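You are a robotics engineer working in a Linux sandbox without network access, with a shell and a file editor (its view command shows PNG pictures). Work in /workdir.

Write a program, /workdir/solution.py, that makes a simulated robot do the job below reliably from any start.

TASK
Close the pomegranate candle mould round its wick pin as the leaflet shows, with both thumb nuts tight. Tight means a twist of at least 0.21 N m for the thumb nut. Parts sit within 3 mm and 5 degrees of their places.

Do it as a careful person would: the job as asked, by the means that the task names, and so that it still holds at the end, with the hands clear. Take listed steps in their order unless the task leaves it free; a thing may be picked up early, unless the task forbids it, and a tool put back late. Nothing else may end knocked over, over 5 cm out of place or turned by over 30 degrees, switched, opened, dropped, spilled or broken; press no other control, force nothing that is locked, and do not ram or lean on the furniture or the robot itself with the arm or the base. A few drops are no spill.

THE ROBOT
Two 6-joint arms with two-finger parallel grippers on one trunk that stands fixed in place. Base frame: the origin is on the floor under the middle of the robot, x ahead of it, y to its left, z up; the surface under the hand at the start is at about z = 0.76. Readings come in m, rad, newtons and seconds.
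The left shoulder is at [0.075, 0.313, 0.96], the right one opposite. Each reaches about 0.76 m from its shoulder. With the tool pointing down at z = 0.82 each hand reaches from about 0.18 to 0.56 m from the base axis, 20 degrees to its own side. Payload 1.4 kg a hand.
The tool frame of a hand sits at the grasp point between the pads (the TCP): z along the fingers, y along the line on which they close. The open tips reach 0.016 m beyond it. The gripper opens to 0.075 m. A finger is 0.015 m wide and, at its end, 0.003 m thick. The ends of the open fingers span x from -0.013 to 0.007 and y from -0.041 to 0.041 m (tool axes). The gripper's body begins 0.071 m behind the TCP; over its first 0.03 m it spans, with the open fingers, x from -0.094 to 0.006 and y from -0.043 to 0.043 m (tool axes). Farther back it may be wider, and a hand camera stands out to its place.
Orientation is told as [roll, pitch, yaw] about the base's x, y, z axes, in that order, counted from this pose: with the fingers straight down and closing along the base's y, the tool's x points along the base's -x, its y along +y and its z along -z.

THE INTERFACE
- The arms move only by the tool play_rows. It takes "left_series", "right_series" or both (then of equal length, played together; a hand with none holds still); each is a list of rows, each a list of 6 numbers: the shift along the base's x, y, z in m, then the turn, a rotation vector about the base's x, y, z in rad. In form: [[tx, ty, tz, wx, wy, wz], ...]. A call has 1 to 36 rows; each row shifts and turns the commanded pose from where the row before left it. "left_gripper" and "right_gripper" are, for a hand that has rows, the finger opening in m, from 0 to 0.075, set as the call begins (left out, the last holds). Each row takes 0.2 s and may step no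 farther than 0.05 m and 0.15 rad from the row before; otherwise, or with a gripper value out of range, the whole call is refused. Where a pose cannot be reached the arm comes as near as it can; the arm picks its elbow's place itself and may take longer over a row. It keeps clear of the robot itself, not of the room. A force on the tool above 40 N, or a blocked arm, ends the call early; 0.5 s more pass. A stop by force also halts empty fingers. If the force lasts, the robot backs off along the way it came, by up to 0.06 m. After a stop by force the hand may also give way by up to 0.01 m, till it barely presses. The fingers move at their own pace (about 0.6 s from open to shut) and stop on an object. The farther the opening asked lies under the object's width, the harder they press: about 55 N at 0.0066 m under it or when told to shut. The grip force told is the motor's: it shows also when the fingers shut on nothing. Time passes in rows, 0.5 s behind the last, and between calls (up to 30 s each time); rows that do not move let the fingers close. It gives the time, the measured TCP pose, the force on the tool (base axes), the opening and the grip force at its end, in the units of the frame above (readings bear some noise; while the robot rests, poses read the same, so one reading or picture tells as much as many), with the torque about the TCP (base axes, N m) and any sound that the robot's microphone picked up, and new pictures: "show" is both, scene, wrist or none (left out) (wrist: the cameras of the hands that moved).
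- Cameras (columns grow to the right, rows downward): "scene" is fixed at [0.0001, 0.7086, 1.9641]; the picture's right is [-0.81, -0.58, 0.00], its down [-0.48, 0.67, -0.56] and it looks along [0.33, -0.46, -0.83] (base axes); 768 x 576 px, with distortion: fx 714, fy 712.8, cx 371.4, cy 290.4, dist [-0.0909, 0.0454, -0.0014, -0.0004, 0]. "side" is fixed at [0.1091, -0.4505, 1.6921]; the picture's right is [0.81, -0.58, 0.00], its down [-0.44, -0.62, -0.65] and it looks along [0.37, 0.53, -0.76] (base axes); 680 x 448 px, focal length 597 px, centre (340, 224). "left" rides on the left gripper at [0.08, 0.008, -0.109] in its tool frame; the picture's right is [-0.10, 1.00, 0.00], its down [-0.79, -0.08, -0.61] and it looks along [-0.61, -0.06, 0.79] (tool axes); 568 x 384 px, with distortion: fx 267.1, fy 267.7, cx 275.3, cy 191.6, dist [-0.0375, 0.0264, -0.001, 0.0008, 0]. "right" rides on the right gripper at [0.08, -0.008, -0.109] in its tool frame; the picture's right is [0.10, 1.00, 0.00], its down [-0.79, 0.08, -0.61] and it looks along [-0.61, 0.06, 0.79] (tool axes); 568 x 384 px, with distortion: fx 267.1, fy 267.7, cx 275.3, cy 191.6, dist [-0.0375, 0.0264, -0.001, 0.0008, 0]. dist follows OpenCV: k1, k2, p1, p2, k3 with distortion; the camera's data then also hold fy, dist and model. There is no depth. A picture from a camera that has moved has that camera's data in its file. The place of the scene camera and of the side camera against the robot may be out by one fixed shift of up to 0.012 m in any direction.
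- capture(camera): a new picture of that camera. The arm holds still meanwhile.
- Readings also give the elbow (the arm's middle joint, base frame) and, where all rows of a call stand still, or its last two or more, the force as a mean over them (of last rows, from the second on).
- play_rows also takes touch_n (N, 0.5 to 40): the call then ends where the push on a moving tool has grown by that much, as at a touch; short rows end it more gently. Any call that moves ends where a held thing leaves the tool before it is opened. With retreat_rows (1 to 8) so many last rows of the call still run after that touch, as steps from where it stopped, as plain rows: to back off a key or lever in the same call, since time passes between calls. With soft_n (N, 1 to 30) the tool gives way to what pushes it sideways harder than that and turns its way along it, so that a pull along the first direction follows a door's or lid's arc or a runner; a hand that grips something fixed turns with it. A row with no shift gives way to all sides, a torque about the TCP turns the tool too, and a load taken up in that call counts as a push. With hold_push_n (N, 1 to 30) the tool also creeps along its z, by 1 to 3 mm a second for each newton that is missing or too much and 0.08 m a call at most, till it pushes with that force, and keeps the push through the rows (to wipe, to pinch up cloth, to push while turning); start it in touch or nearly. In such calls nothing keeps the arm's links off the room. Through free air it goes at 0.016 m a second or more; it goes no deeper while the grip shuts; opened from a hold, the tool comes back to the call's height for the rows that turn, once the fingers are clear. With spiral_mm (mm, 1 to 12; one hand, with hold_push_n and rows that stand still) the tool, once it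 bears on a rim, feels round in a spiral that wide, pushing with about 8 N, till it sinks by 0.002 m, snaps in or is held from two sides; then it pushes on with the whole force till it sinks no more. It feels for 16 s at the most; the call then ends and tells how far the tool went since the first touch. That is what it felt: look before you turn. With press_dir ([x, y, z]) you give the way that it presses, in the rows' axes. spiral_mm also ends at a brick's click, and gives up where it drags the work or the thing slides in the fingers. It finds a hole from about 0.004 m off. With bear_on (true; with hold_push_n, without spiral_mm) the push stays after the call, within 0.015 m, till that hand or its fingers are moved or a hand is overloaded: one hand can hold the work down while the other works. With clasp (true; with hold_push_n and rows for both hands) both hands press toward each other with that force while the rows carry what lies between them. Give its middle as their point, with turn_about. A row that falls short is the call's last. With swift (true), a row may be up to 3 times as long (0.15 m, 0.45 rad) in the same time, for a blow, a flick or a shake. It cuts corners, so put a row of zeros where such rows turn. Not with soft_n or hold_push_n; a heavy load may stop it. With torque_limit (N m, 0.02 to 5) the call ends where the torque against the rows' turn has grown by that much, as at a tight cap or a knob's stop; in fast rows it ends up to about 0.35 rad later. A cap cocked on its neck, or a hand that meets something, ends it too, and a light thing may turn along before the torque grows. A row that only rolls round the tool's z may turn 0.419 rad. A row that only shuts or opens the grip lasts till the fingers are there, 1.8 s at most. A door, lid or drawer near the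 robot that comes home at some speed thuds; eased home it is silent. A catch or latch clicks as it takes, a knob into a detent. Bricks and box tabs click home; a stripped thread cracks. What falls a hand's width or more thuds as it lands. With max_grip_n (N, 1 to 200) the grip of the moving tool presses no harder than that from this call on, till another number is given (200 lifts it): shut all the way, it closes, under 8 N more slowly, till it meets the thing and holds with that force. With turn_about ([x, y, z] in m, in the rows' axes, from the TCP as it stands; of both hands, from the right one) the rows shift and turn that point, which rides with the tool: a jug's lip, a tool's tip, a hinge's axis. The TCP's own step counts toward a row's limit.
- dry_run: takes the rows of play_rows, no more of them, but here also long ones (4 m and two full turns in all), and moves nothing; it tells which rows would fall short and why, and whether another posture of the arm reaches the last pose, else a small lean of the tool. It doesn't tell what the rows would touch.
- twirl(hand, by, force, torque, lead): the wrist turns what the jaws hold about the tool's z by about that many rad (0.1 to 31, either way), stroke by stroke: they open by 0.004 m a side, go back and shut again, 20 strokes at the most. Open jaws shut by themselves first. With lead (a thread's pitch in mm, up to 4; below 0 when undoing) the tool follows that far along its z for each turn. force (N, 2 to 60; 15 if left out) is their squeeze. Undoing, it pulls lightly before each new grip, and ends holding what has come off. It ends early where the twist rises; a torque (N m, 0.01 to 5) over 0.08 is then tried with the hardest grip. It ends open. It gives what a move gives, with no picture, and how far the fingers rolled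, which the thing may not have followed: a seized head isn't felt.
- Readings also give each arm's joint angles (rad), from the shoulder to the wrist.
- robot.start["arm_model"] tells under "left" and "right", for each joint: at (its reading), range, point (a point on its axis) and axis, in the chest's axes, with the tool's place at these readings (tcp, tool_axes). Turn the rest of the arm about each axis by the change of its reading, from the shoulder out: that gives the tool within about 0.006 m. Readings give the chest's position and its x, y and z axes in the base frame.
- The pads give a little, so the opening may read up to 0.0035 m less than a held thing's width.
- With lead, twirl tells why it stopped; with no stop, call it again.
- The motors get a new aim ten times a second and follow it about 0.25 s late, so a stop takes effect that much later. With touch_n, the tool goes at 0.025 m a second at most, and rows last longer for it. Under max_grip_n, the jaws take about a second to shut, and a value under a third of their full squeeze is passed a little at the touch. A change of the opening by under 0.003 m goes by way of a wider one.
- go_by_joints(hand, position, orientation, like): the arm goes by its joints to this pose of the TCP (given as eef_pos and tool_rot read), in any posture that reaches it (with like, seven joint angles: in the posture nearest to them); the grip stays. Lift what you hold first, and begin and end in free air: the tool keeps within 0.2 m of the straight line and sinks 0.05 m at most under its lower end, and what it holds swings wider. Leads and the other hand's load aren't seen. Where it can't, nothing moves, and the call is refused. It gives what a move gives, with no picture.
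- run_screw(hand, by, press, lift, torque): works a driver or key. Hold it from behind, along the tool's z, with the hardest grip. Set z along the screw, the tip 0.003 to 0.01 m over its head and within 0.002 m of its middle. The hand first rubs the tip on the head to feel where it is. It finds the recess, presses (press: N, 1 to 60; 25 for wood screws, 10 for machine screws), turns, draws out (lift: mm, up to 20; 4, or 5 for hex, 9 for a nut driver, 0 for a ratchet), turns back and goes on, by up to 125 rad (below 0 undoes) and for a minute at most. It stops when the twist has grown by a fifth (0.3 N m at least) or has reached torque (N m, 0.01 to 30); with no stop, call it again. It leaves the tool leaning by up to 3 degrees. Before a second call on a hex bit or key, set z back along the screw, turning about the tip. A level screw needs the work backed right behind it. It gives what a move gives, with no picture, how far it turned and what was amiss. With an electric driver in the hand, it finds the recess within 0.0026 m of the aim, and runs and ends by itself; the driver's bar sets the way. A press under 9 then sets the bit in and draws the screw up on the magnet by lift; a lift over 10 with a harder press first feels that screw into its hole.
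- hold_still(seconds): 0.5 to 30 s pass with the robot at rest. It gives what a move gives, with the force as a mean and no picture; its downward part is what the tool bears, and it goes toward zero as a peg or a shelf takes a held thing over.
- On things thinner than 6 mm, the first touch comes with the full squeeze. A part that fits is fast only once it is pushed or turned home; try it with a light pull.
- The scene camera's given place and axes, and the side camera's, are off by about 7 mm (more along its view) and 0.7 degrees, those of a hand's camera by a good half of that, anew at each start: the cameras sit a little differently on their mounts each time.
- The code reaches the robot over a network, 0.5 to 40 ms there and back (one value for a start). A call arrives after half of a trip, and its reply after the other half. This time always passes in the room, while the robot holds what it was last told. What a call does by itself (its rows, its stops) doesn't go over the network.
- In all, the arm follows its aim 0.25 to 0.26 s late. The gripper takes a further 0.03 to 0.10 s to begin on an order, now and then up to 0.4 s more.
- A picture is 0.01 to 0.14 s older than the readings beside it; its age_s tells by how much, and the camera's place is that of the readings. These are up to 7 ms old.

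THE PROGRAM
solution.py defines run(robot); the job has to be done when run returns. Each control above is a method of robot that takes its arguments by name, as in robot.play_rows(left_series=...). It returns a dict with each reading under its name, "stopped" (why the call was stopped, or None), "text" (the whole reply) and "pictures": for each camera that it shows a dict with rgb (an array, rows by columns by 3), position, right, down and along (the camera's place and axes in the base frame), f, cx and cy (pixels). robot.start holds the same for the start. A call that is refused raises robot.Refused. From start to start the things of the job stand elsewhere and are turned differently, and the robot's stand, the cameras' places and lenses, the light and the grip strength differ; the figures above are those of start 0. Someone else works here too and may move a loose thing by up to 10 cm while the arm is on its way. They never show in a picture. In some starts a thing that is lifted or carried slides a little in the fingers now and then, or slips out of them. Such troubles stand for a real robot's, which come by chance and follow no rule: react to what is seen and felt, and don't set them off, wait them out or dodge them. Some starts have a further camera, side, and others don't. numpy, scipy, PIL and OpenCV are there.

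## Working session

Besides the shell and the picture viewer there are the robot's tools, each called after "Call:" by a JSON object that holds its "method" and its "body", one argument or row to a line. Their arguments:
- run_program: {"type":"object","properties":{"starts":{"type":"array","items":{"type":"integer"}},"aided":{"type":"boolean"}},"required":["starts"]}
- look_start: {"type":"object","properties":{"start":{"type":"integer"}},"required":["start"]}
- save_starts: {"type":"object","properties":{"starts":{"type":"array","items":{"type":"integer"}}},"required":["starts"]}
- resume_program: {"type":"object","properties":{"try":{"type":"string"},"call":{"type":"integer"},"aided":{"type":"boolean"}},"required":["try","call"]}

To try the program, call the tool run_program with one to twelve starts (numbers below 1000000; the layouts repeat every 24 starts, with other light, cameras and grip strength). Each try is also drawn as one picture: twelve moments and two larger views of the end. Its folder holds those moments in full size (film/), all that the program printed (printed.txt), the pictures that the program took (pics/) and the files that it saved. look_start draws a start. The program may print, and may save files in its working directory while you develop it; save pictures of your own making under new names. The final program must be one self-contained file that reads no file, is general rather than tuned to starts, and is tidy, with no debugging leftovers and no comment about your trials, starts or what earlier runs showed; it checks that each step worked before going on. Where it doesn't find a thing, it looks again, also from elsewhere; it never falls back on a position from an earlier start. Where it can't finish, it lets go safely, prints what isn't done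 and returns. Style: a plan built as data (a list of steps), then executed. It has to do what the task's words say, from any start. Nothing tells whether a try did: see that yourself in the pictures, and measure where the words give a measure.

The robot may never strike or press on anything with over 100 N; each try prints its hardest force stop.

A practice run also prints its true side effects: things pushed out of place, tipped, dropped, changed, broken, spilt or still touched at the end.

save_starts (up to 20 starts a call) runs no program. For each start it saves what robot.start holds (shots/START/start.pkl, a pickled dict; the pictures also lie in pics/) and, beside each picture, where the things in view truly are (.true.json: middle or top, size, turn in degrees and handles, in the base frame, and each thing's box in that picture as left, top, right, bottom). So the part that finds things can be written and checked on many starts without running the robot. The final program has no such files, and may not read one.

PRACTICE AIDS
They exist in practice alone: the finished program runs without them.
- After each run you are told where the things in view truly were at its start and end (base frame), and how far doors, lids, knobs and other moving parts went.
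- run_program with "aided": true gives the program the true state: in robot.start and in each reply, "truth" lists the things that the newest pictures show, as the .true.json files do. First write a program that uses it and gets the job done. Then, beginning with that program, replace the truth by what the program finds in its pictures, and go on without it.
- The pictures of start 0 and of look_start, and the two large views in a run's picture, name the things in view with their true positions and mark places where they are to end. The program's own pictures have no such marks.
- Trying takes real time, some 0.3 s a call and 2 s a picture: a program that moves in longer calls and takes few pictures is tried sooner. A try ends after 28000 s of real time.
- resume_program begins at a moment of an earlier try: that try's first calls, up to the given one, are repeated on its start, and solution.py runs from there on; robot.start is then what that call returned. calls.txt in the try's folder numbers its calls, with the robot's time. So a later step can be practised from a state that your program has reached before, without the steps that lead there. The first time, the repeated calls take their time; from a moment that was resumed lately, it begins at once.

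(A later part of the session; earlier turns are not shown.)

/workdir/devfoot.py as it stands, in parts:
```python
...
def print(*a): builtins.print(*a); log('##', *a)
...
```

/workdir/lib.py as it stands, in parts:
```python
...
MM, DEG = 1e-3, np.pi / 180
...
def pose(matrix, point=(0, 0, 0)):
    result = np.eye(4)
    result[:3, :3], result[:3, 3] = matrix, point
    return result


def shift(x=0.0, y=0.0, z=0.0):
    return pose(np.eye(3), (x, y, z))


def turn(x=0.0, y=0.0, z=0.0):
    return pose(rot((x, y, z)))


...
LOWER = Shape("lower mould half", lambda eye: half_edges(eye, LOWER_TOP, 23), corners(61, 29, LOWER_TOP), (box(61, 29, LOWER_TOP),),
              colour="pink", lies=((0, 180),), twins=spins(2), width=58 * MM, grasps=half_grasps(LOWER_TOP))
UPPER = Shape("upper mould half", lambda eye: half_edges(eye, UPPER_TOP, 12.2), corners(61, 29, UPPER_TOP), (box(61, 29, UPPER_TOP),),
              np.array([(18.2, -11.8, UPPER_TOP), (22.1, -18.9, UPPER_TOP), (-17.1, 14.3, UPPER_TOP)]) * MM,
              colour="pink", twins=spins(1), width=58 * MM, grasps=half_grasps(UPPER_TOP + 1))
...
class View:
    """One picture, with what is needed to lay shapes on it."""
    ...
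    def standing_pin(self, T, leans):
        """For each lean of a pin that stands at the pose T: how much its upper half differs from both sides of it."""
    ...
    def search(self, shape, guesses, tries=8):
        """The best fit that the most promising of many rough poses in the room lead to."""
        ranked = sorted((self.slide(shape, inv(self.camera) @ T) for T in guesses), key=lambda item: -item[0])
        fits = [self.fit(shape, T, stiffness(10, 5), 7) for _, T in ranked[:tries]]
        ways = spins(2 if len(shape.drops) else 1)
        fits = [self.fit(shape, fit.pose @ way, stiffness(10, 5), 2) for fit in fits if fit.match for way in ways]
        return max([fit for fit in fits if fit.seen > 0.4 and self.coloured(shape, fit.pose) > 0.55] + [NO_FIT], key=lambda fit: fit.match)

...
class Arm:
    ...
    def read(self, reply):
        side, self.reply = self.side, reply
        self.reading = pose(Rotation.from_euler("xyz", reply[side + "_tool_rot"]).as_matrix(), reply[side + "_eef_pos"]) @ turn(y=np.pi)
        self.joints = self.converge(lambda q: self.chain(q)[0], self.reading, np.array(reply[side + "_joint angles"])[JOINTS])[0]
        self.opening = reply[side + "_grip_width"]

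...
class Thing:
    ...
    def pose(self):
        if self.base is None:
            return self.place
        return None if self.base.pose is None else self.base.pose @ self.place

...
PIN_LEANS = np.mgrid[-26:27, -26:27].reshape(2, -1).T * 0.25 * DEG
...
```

View /workdir/v/a.png

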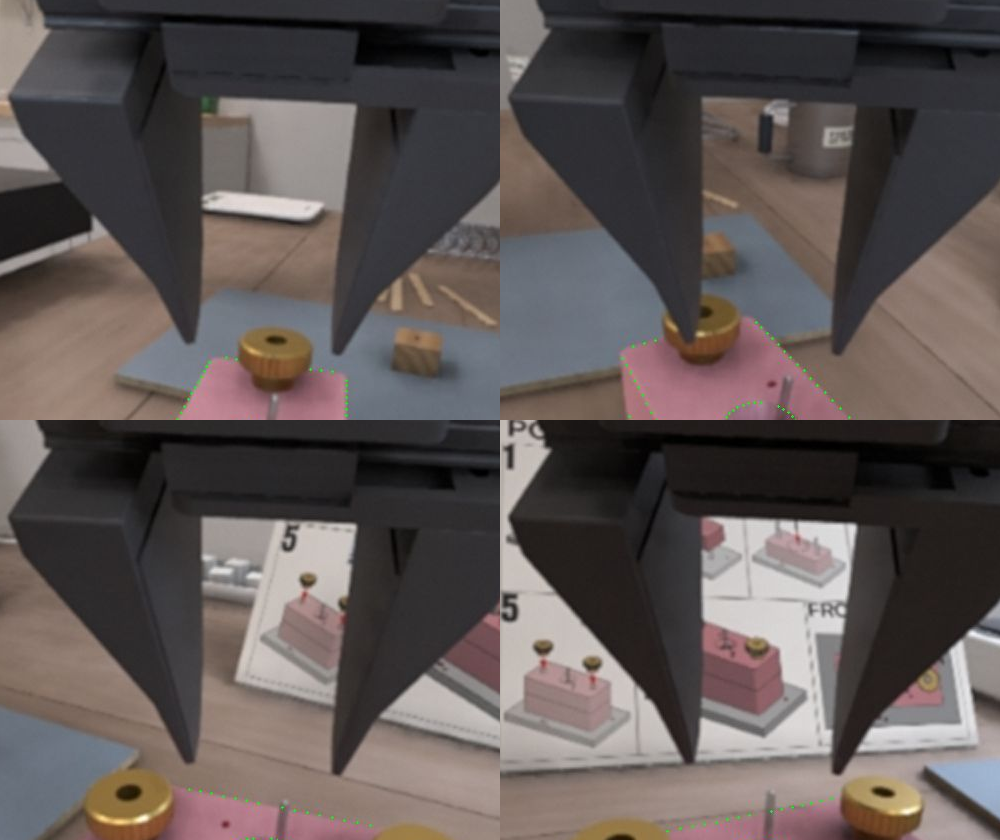

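```bash
cd /workdir; cat > p5.py <<'E'
import re,glob,pickle
from lib import *
np.set_printoptions(precision=2,suppress=True,linewidth=200)
def load(d,n):
    r=pickle.load(open(f'{d}/v{n:03d}.pkl','rb')); v=View(r['p']); v.camera=r['cam']; v.hidden=r['hidden']; return v,{t['name']:t for t in r['truth']}
def seat(v,tr,closed):
    nm,sh,h=('upper mould half',UPPER,.015) if closed else ('lower mould half',LOWER,.017)
    if nm not in tr: return None
    t=tr[nm]; g=[shift(*np.array(t['centre'])+(dx,dy,-h))@turn(z=t['yaw']*DEG) for dx in (-.01,0,.01) for dy in (-.01,0,.01)]
    f=v.search(sh,g,4)
    if f.match<.5: return None
    return f.pose@shift(z=(-.034 if closed else 0)+.002)
out=[]
for d in sorted(glob.glob('runs/026_*')):
    L=open(d+'/log.txt').read().split('\n'); looks=[]; closed=False; k=0
    for l in L:
        if 'STEP close' in l: closed=True
        m=re.match(r'\[(\d+)\]  look',l)
        if m: looks.append(int(m[1]))
        kind='pin' if ' stands' in l else 'none' if 'confirm lower' in l else None
        if 'STEP' in l: k=0
        if kind:
            k+=1
            if k>2: continue
            vs=[load(d,n) for n in looks[-(4 if kind=='pin' else 2):]]
            S=[(v,seat(v,tr,closed)) for v,tr in vs]; S=[(v,s) for v,s in S if s is not None]
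            if len(S)<2: continue
            sc=np.array([v.standing_pin(s,PIN_LEANS) for v,s in S]); m=sc.mean(0); b=m.argmax()
            far=norm(PIN_LEANS-PIN_LEANS[b],axis=1)>2.5*DEG
            print(d[9:],kind,closed,len(S),'max %.2f'%m.max(),'med %.2f'%np.median(m),'far max %.2f'%m[far].max(),'ratio %.1f'%(m.max()/np.median(m)),'diff %.2f'%(m.max()-np.median(m)),flush=True)
E
python3 p5.py
```

```text
start1 none False 2 max 0.11 med 0.04 far max 0.10 ratio 2.6 diff 0.07
start1 pin False 4 max 0.76 med 0.22 far max 0.40 ratio 3.5 diff 0.54
start10 none False 2 max 0.13 med 0.02 far max 0.08 ratio 5.7 diff 0.11
start10 pin False 4 max 0.81 med 0.25 far max 0.46 ratio 3.3 diff 0.56
start10 pin False 4 max 0.64 med 0.20 far max 0.43 ratio 3.1 diff 0.44
start10 pin True 2 max 0.51 med 0.23 far max 0.48 ratio 2.2 diff 0.28
start10 pin True 2 max 0.78 med 0.25 far max 0.68 ratio 3.1 diff 0.53
start11 none False 2 max 0.13 med 0.03 far max 0.13 ratio 3.8 diff 0.10
start11 pin False 4 max 0.76 med 0.22 far max 0.40 ratio 3.4 diff 0.54
start11 pin False 4 max 0.59 med 0.18 far max 0.35 ratio 3.2 diff 0.41
start11 pin True 2 max 0.54 med 0.21 far max 0.49 ratio 2.6 diff 0.33
start11 pin True 2 max 0.61 med 0.26 far max 0.50 ratio 2.3 diff 0.35
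start16 none False 2 max 0.08 med 0.04 far max 0.08 ratio 2.4 diff 0.05
start16 pin False 4 max 0.78 med 0.18 far max 0.39 ratio 4.4 diff 0.60
start16 pin False 4 max 0.70 med 0.18 far max 0.35 ratio 3.9 diff 0.52
start16 pin True 2 max 0.58 med 0.16 far max 0.46 ratio 3.7 diff 0.42
start16 pin True 2 max 0.78 med 0.29 far max 0.61 ratio 2.7 diff 0.48
start2 none False 2 max 0.19 med 0.03 far max 0.12 ratio 5.7 diff 0.16
start2 pin False 4 max 0.79 med 0.21 far max 0.42 ratio 3.7 diff 0.58
start2 pin False 4 max 0.78 med 0.21 far max 0.44 ratio 3.6 diff 0.56
start21 none False 2 max 0.10 med 0.03 far max 0.09 ratio 3.0 diff 0.07
start21 pin False 4 max 0.74 med 0.21 far max 0.52 ratio 3.5 diff 0.53
start21 pin True 2 max 0.69 med 0.24 far max 0.64 ratio 2.9 diff 0.46
start21 pin True 2 max 0.72 med 0.27 far max 0.55 ratio 2.6 diff 0.44
start23 none False 2 max 0.10 med 0.05 far max 0.10 ratio 2.2 diff 0.05
start23 pin False 4 max 0.68 med 0.15 far max 0.39 ratio 4.6 diff 0.54
start23 pin False 4 max 0.65 med 0.18 far max 0.44 ratio 3.5 diff 0.46
start23 pin True 3 max 0.71 med 0.29 far max 0.60 ratio 2.4 diff 0.42
start23 pin True 3 max 0.69 med 0.29 far max 0.60 ratio 2.4 diff 0.40
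start28 none False 2 max 0.13 med 0.05 far max 0.11 ratio 2.5 diff 0.08
start28 pin False 4 max 0.80 med 0.24 far max 0.40 ratio 3.4 diff 0.56
start28 pin True 2 max 0.56 med 0.19 far max 0.44 ratio 3.0 diff 0.38
start28 pin True 2 max 0.64 med 0.19 far max 0.50 ratio 3.3 diff 0.45
start6 none False 2 max 0.10 med 0.03 far max 0.10 ratio 3.6 diff 0.07
start6 pin False 4 max 0.70 med 0.20 far max 0.46 ratio 3.5 diff 0.50
start6 pin False 4 max 0.80 med 0.26 far max 0.51 ratio 3.1 diff 0.54
start6 pin True 2 max 0.54 med 0.18 far max 0.45 ratio 3.0 diff 0.36
start6 pin True 2 max 0.79 med 0.33 far max 0.69 ratio 2.4 diff 0.46
start7 none False 2 max 0.10 med 0.03 far max 0.08 ratio 3.5 diff 0.07
start7 pin False 4 max 0.78 med 0.25 far max 0.53 ratio 3.1 diff 0.52
start7 pin True 2 max 0.59 med 0.24 far max 0.48 ratio 2.5 diff 0.35
start7 pin True 2 max 0.71 med 0.18 far max 0.57 ratio 3.9 diff 0.53
start9 none False 2 max 0.10 med 0.03 far max 0.09 ratio 3.1 diff 0.07
start9 pin False 4 max 0.66 med 0.18 far max 0.42 ratio 3.7 diff 0.48
start9 pin False 4 max 0.76 med 0.21 far max 0.47 ratio 3.6 diff 0.55
start9 pin True 2 max 0.53 med 0.21 far max 0.50 ratio 2.5 diff 0.32
start9 pin True 3 max 0.73 med 0.32 far max 0.60 ratio 2.3 diff 0.41
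```

```bash
cd /workdir; sed -n 312,345p runs/026_start9/log.txt | cut -c1-170; echo; sed -n 243,264p runs/026_start23/log.txt | cut -c1-170;  sed -n 297,310p runs/026_start23/log.txt | cut -c1-170; echo;  sed -n 249,261p runs/026_start10/log.txt | cut -c1-170
```

```text
[338]  grasp thumb nut right lean30 [-4.1 -2.4 21.2] (0, 0.045) 1.2s
[341]  look r [ 570.5 -319.6  847.4]
[341]     thumb nut m0.82 s1.00 [-0.9  1.1  0.5  0.8 -0.5 -9.6] sur0.9 err[-9.9 -1.5 -0.7] tilt 0.9/0
[342]   line z819.9 T lag[ 0.5  1.6 -0.7  0.1  0.1  0.7] F[-2.3  0.5  0.1] Tz0.02 w44.6 e76
[344]  look r [ 570.3 -316.7  820. ]
[344]     thumb nut m0.80 s1.00 [ 0.3 -0.5 -0.1  0.2 -0.6 20.7] sur1.8 err[-11.2  -2.1  -0.5] tilt 0.9/0
[345]   line z799.7 T lag[-0.4 -1.1 -1.  -0.   0.1 -0.8] F[ 2.1 -0.2  0. ] Tz-0.01 w44.6 e77
[347]  look r [ 568.2 -320.3  799.6]
[347]     MISS thumb nut m0.13 s1.00 sur2.4
[348]   line z787.7 T lag[ 0.3 -0.4 -0.1  0.   0.1 -0. ] F[-0.1 -0.4  2.9] Tz-0.04 w44.6 e77
[350]   line z781.9 T lag[-0.2 -0.3  1.1  0.1  0.1 -0. ] F[-2.7  0.5  1. ] Tz-0.02 w44.6 e78
[351]   grip w0.0
[351] ## To start the second thumb nut: the fingers missed the thumb nut.
[356]  look r [ 502.7 -314.8  913.7]
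[356]     rec yellow [ 496.9 -365.5] pin0:0.00 thu0:0.72 thu62:0.54 thu90:0.43 thu180:0.42 0.3s
[359]  look r [ 500.1 -363.4  891.8]
[359]     rec yellow [ 495.1 -366.2] pin0:0.00 thu0:0.72 thu62:0.56 thu90:0.50 thu180:0.41 0.3s
[359]     thumb nut m0.72 s1.00 [ 0.   0.  -0.  -1.6  2.3  0. ] sur0.6 err[-8.4 -1.9 -7.1] tilt 1.4/0
[359]  grasp thumb nut right lean30 [-4.1 -2.4 21.2] (0, 0.045) 1.0s
[362]  look r [ 497.2 -369.7  840. ]
[362]     thumb nut m0.82 s1.00 [ -2.6  -0.2   6.2   0.5  -1.4 -40.9] sur3.2 err[-10.3  -1.5  -1.9] tilt 0.4/0
[363]   line z817.4 T lag[-0.8  0.4 -1.9  0.3  0.4  0.5] F[ 0.4 -0.1 -1.3] Tz0.03 w44.9 e101
[365]  look r [ 493.3 -367.4  817.4]
[365]     thumb nut m0.78 s1.00 [ -0.8   1.    1.5  -0.3  -0.9 -13.7] sur2.8 err[-10.9  -0.4  -1.6] tilt 0.7/0
[366]   line z802.7 T lag[ 0.5  1.4  3.1  0.1 -0.4  0.3] F[-0.5 -0.1  0.8] Tz0.01 w44.9 e105
[368]  look r [ 493.8 -365.   802.6]
[368]     thumb nut m0.75 s1.00 [-0.7  0.3 -0.   0.1 -0.3 -7.7] sur1.4 err[-11.2  -0.1  -1.9] tilt 0.8/0
[369]   line z785.5 T lag[ 1.  -0.3 -0.7 -0.2 -0.1 -0.4] F[-1.4 -0.6  1. ] Tz0.06 w44.9 e106
[371]   line z779.0 T lag[-0.8 -0.5 -0.3 -0.1  0.1 -0.4] F[ 0.8 -0.2  0.1] Tz-0.01 w44.9 e106
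[372]   grip w26.5
[373]   line z801.2  lag[ 0.1 -1.1 -3.1 -0.1  0.3 -0.4] F[ 2.7  0.  -1.5] Tz0.02 w26.5 e104
[376]  look r [ 491.8 -367.   892.2]
[376]     held m0.80 [-0.3 -0.2 -0.6  0.1 -1.7  0. ] w26.5 err[-13.3  -1.   -0.7] tilt 1.8/0
[379]  look r [382.3  97.  894.7]

[271]  grasp thumb nut left lean35 [-3.5  4.2 20.8] (0, 0.045) 1.9s
[274]  look l [615.5  68.3 846.1]
[274]     thumb nut m0.77 s1.00 [ 0.8  0.2  0.3 -0.9 -0.2 72.7] sur4.6 err[19.8 18.2  0.5] tilt 0.6/0
[275]   line z821.0 T lag[-1.9 -1.1 -0.3 -0.1  0.3 -0.3] F[-1.9  1.4 -0.2] Tz-0.01 w44.9 e58
[277]  look l [611.9  61.1 821.1]
[277]     thumb nut m0.77 s1.00 [-3.6 -1.5  0.2 -0.8  0.1 10.1] sur3.2 err[17.7 17.9 -0.7] tilt 0.3/0
[278]   line z802.2 T lag[ 1.4 -1.2  2.1  0.2 -0.2 -0. ] F[-4.3  2.7  0.6] Tz-0.03 w44.9 e59
[280]  look l [612.9  60.6 802.2]
[280]     thumb nut m0.74 s1.00 [-1.9  1.3  1.5 -0.3 -0.5  7.4] sur2.2 err[16.7 19.5 -0.1] tilt 0.4/0
[281]   line z799.1 T lag[ 2.5 -0.2 11.5 -0.4 -1.1 -1.1] F[ 5.1 -2.  18.2] Tz-0.19 w44.9 e62
[283]   line z789.6 T lag[-0.6  1.6  9.   0.8  0.5 -0.7] F[ 4.   1.6 31.8] Tz-0.51 w44.9 e61
[284]   grip w0.1
[284] ## To start the first thumb nut: the fingers missed the thumb nut.
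[285]    TEXT left hand out of reach, approached as far as the arm can: row 1 (row 1: the arm can't take that pose from this posture; short by 0.0 m and 0.052 rad)
[289]  look l [522.  101.5 882.4]
[289]     rec yellow [461.1 -15.2] pin0:0.00 thu0:0.00 thu62:0.00 thu90:0.00 thu180:0.00 0.4s
[289]     rec yellow [608.1  66.1] pin0:0.00 thu0:0.73 thu62:0.55 thu90:0.56 thu180:0.48 0.4s
[292]  look l [591.2  72.7 881.3]
[292]     rec yellow [610.   67.7] pin0:0.00 thu0:0.72 thu62:0.50 thu90:0.53 thu180:0.42 0.3s
[292]     thumb nut m0.72 s1.00 [-0.1 -0.1  0.   1.8 -0.3  0. ] sur0.5 err[16.6 22.8  0.2] tilt 1.3/0
[292]  grasp thumb nut left lean35 [-5.4 -0.9 20.8] (0, 0.045) 1.1s
[295]  look l [607.4  64.5 834.4]
[330]  grasp thumb nut right lean35 [-5.1 -1.9 20.8] (0, 0.045) 4.6s
[334]  look r [636.5 -93.  852.1]
[334]     thumb nut m0.79 s1.00 [  0.1  -0.1  -0.3  -0.2  -0.3 -19.7] sur1.3 err[13.4 13.3 -4.1] tilt 0.9/0
[335]   line z825.6 T lag[ 0.9 -0.8 -0.1  0.2 -0.   0.5] F[0.8 0.3 0.8] Tz0.03 w45.0 e50
[337]  look r [639.  -92.5 825.5]
[337]     MISS thumb nut m0.04 s1.00 sur1.9
[337] ## To start the second thumb nut: the thumb nut isn't where it was.
[342]  look r [ 545.6 -126.8  896.3]
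[342]     rec yellow [579.6 -84. ] pin0:0.00 thu0:0.78 thu62:0.58 thu90:0.54 thu180:0.42 0.3s
[345]  look r [570.  -88.3 893.3]
[345]     rec yellow [578.8 -83.2] pin0:0.00 thu0:0.81 thu62:0.58 thu90:0.57 thu180:0.41 0.4s
[345]     thumb nut m0.81 s1.00 [ 0.   0.  -0.  -1.2 -0.   0. ] sur0.3 err[13.2 14.6 -3.5] tilt 0.8/0
[345]  grasp thumb nut right lean25 [-3.8 -1.4 21.6] (0, 0.045) 4.3s
[348]  look r [576.1 -84.6 852.1]

[273]  grasp thumb nut right lean20 [-2.5 -2.1 21.9] (0, 0.045) 1.7s
[276]  look r [ 547.1 -363.8  858.3]
[276]     thumb nut m0.80 s1.00 [-1.1 -0.8  0.2  0.4  0.7 -8.2] sur0.8 err[-10.2 -15.1  -0.2] tilt 1.9/0
[277]   line z829.6 T lag[-0.2  0.8 -1.2  0.1 -0.3  0.2] F[ 1.3 -0.6  0.8] Tz0.03 w44.4 e71
[279]  look r [ 544.8 -363.8  829.5]
[279]     MISS thumb nut m0.03 s1.00 sur1.5
[279] ## To start the second thumb nut: the thumb nut isn't where it was.
[284]  look r [ 489.5 -356.5  918. ]
[284]     rec yellow [ 598.4 -312.5] pin0:0.00 thu0:0.82 thu62:0.72 thu90:0.68 thu180:0.57 0.4s
[287]  look r [ 590.7 -310.1  891.4]
[287]     rec yellow [ 595.6 -304.3] pin0:0.00 thu0:0.77 thu62:0.55 thu90:0.49 thu180:0.43 0.7s
[287]     thumb nut m0.77 s1.00 [ 0.   0.1  0.  -2.1  0.3  0. ] sur0.5 err[ -9.3 -13.9  -1.5] tilt 1.2/0
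[287]  grasp thumb nut right lean20 [-3.2  0.  21.9] (0, 0.045) 1.4s
```

```bash
cd /workdir; cat > solution.py <<'E'
import cv2
def run(robot):
    for cam in ('scene','side','left','right'):
        try:
            r=robot.capture(camera=cam); cv2.imwrite(f'c_{cam}.png',r['pictures'][cam]['rgb'][...,::-1])
        except Exception as e: print(cam,e)
    print({k:v for k,v in robot.start.items() if k.startswith('left')})
E
```

```text
(no output)
```

Call:
{"method": "resume_program", "body": {
  "try": "026_start23",
  "call": 283,
  "aided": true
}}

```text
start 23: the program ran to its end; ended at 437 s after 4 calls; force stops 0; side effects: mould upper is still touched; picture: runs/028_start23/film.png
truly, at the start (base frame, m): mould clamp plate middle [0.432, 0.135, 0.803], turned -97.0 degrees; lower mould half middle [0.4, 0.322, 0.786], turned 68.0 degrees; wick pin middle [0.556, 0.351, 0.816], turned -94.0 degrees; upper mould half middle [0.488, -0.239, 0.784], turned 11.0 degrees; thumb nut middle [0.599, 0.042, 0.769], turned 44.0 degrees; thumb nut middle [0.63, -0.104, 0.778], turned -18.0 degrees; sponge middle [0.225, -0.53, 0.776]; lower mould board middle [0.495, 0.354, 0.775], turned -94.0 degrees; trivet middle [0.45, -0.61, 0.769], turned -85.0 degrees; candle snuffer middle [0.258, -0.67, 0.775], turned 174.0 degrees; steel wax pitcher middle [0.613, -0.426, 0.808], turned 60.0 degrees; upper mould board middle [0.515, -0.142, 0.764], turned -87.0 degrees; craft stick middle [0.482, 0.574, 0.761], turned -91.0 degrees; craft stick middle [0.47, 0.585, 0.761], turned -92.0 degrees; craft stick middle [0.512, 0.569, 0.761], turned -88.0 degrees; craft stick middle [0.497, 0.591, 0.761], turned -90.0 degrees
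truly, at the end (base frame, m): mould clamp plate middle [0.432, 0.135, 0.803], turned -97.0 degrees; lower mould half middle [0.432, 0.134, 0.791], turned -97.0 degrees; upper mould half middle [0.432, 0.135, 0.823], turned -97.0 degrees; thumb nut middle [0.599, 0.042, 0.769], turned 44.0 degrees; thumb nut middle [0.63, -0.104, 0.778], turned -18.0 degrees; upper mould board middle [0.515, -0.142, 0.764], turned -87.0 degrees; mould leaflet middle [0.784, 0.194, 0.893], turned -87.0 degrees; sponge middle [0.225, -0.53, 0.776]; lower mould board middle [0.495, 0.354, 0.775], turned -94.0 degrees; candle snuffer middle [0.258, -0.67, 0.775], turned 174.0 degrees; trivet middle [0.45, -0.61, 0.769], turned -85.0 degrees; watermelon candle middle [0.97, 0.03, 0.797], turned 82.0 degrees; dye block middle [0.972, 0.155, 0.77], turned -126.0 degrees; watermelon candle middle [0.98, -0.07, 0.797], turned -135.0 degrees; steel wax pitcher middle [0.613, -0.426, 0.808], turned 60.0 degrees; dye block middle [0.998, 0.138, 0.77], turned -81.0 degrees
truly, parts that move: left hot plate heat dial turns from 210 (shut) to 0 (open) degrees: 210 at the start, 210 to 210 on the way, 210 at the end
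{'left_eef_pos': [0.5959, 0.0442, 0.7916], 'left_tool_rot': [-0.009, -0.618, -0.365], 'left_wrist_force': [4.0, 1.3, 32.1], 'left_torque': [1.52, 4.6, -0.53], 'left_grip_width': 0.0448, 'left_finger_force': 0.0, 'left_joint angles': [0.452, 1.061, 0.0, 1.058, 0.408, 1.613, 0.072], 'left_elbow': [0.2847, 0.192, 1.0901], "left joints allow a turn about the tool's z of": [2.094, -1.92]}
```

```bash
cd /workdir; ls runs/028_start23; python3 - <<'E'
import cv2,numpy as np,glob
d='/workdir/runs/028_start23/'
ims=[cv2.imread(f) for f in sorted(glob.glob(d+'c_*.png'))]
print([i.shape for i in ims])
W=np.zeros((1160,1540,3),np.uint8)
for k,i in enumerate(ims):
    y,x=(k//2)*580,(k%2)*770; W[y:y+i.shape[0],x:x+i.shape[1]]=i
cv2.imwrite('/workdir/v/a.png',W)
E
```

```text
c_left.png
c_right.png
c_scene.png
c_side.png
calls.txt
film
film.png
pics
printed.txt
solution.py
[(384, 568, 3), (384, 568, 3), (576, 768, 3), (448, 680, 3)]
```

View /workdir/v/a.png

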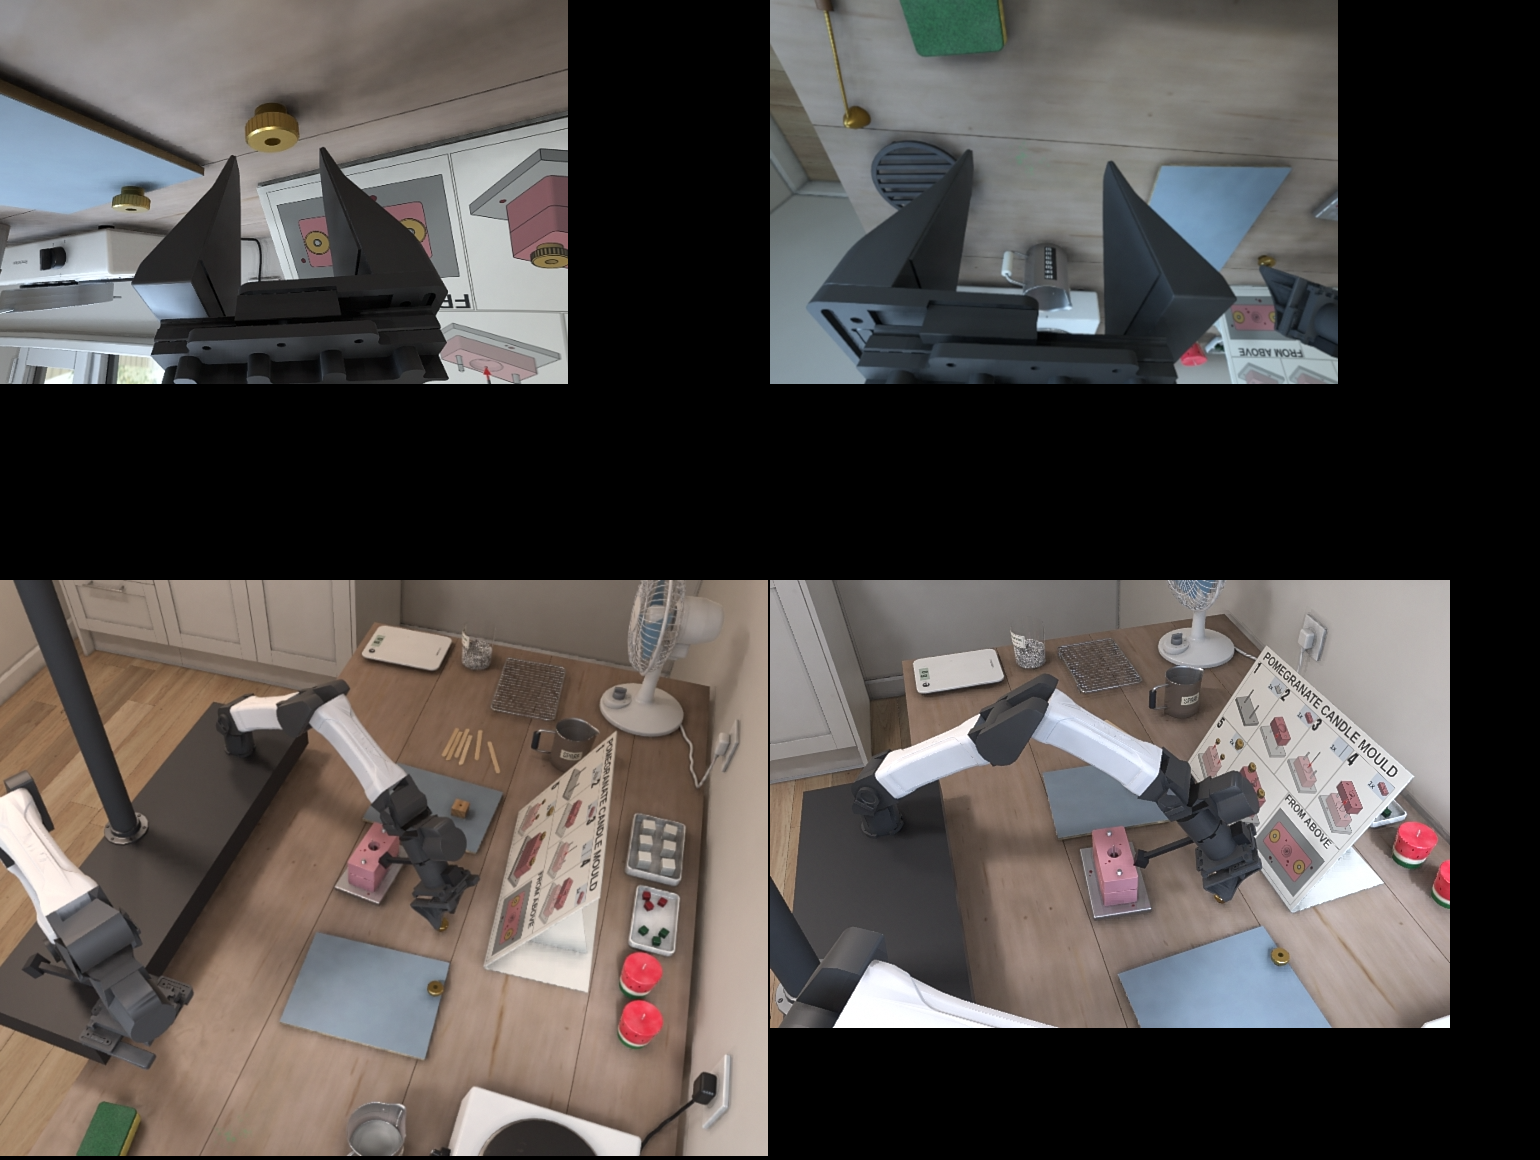

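```bash
cd /workdir; cat ed.py; grep -l "slipped" runs/*/log.txt; grep -B4 "slipped" runs/02[236]*/log.txt | cut -c1-210 | head -70
```

```text
def sub(p,*pairs):
    p='/workdir/'+p; s=open(p).read()
    for a,b in zip(pairs[::2],pairs[1::2]):
        assert s.count(a)==1,(s.count(a),a); s=s.replace(a,b)
    open(p,'w').write(s)
def cut(p,start,end,new):
    p='/workdir/'+p; s=open(p).read(); assert s.count(start)==1,(s.count(start),start)
    i=s.index(start); j=s.index(end,i+len(start)) if end else len(s); open(p,'w').write(s[:i]+new+s[j:])
runs/016_start3/log.txt
runs/017_start3/log.txt
runs/022_start5/log.txt
runs/023_start15/log.txt
runs/023_start17/log.txt
runs/023_start20/log.txt
runs/023_start23/log.txt
runs/022_start5/log.txt-[223]   line z790.6 T lag[ 0.3 -0.8  2.3 -0.3  0.  -0.4] F[3.1 0.8 1. ] Tz-0.03 w44.9
runs/022_start5/log.txt-[225]   line z813.4  lag[ 0.1  0.4  0.1 -0.1  0.  -0.1] F[-2.1 -0.9 -1.4] Tz0.02 w26.1
runs/022_start5/log.txt-[226]    STOP stopped in row 11 (right hand): the held thing left the tool; the commanded pose is now the measured one
runs/022_start5/log.txt-[227]    STOP stopped (right hand): the force on the tool passed its limit at 40 N (the readings are from after the stop); the commanded pose is now the m
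runs/022_start5/log.txt:[227] ## To start the first thumb nut: the thumb nut slipped out of the fingers.
--
runs/023_start15/log.txt-[206]  look r [ 574.5 -358.2  894. ]
runs/023_start15/log.txt-[206]     held m0.78 [-0.2 -0.  -0.2 -0.  -0.2  0. ] w25.5 err[ 4.5  7.6 -0.9] tilt 3.6/3
runs/023_start15/log.txt-[207]    STOP stopped in row 9 (right hand): the held thing left the tool; the commanded pose is now the measured one
runs/023_start15/log.txt-[207]    TEXT heard: thud
runs/023_start15/log.txt:[208] ## To start the first thumb nut: the thumb nut slipped out of the fingers.
--
runs/023_start17/log.txt-[157]   line z802.6 T lag[ 0.7  0.5  0.7 -0.1 -0.2  0.3] F[-0.7 -0.4  1. ] Tz0.00 w75.0
runs/023_start17/log.txt-[159]   line z796.9 T lag[-0.3 -0.4  1.9 -0.  -0.1 -0.2] F[0.  0.4 1.1] Tz0.00 w75.0
runs/023_start17/log.txt-[161]   line z816.3  lag[-0.4 -0.2 -3.6 -0.1  0.2 -0.2] F[-0.2 -0.8 -3.3] Tz0.03 w57.7
runs/023_start17/log.txt-[162]    STOP stopped in row 10 (right hand): the held thing left the tool; the commanded pose is now the measured one
runs/023_start17/log.txt:[163] ## To close the mould with the upper half: the upper mould half slipped out of the fingers.
--
runs/023_start17/log.txt-[262]   line z807.8  lag[-0.4 -0.6 -5.6 -0.  -0.3  0.2] F[-0.7  0.  -1.2] Tz-0.05 w26.7
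runs/023_start17/log.txt-[265]  look r [613.6 -92.8 893.2]
runs/023_start17/log.txt-[265]     held m0.71 [-1.2  0.2 -0.2 -0.1 -1.1  0. ] w26.7 err[-4.5  0.7 -1.1] tilt 2.0/1
runs/023_start17/log.txt-[265] ##    put aside thumb nut
runs/023_start17/log.txt:[266] ## To start the second thumb nut: the thumb nut slipped out of the fingers.
--
runs/023_start20/log.txt-[108]   line z818.1  lag[-2.  -1.3 -5.8 -0.8  0.6 -0.2] F[-3.3 -3.8 -3.4] Tz0.01 w57.9
runs/023_start20/log.txt-[111]  look r [523.1  49.7 895. ]
runs/023_start20/log.txt-[111]     held m0.70 [ 0.4 -0.   0.8  0.   0.4 -0.3] w57.9 err[ 14.5 -17.8   1.7] tilt 1.4/2
runs/023_start20/log.txt-[112]    STOP stopped in row 17 (right hand): the held thing left the tool; the commanded pose is now the measured one
runs/023_start20/log.txt:[113] ## To put the lower half over the studs: the lower mould half slipped out of the fingers.
--
runs/023_start23/log.txt-[325]  lies_at thumb nut False
runs/023_start23/log.txt-[325] ##    put aside thumb nut
runs/023_start23/log.txt-[327]    STOP stopped in row 12 (right hand): the held thing left the tool; the commanded pose is now the measured one
runs/023_start23/log.txt-[327]    TEXT heard: thud
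runs/023_start23/log.txt:[328] ## To start the second thumb nut: the thumb nut slipped out of the fingers.
--
runs/023_start23/log.txt-[374]     thumb nut m0.73 s1.00 [-0.9  0.2  0.3  1.   1.1 10.1] sur1.5 err[6.9 6.6 3.3] tilt 1.1/0
runs/023_start23/log.txt-[375]   line z792.7 T lag[ 0.2 -0.9 -0.2 -0.1 -0.1 -0. ] F[-1.2 -0.3  1. ] Tz-0.02 w45.0
runs/023_start23/log.txt-[377]   line z786.4 T lag[-0.5 -0.8  0.6  0.2  0.   0.1] F[-1.   1.3  0.1] Tz0.01 w45.0
runs/023_start23/log.txt-[379]    STOP stopped in row 9 (left hand): the held thing left the tool; the commanded pose is now the measured one
runs/023_start23/log.txt:[380] ## To start the second thumb nut: the thumb nut slipped out of the fingers.
```

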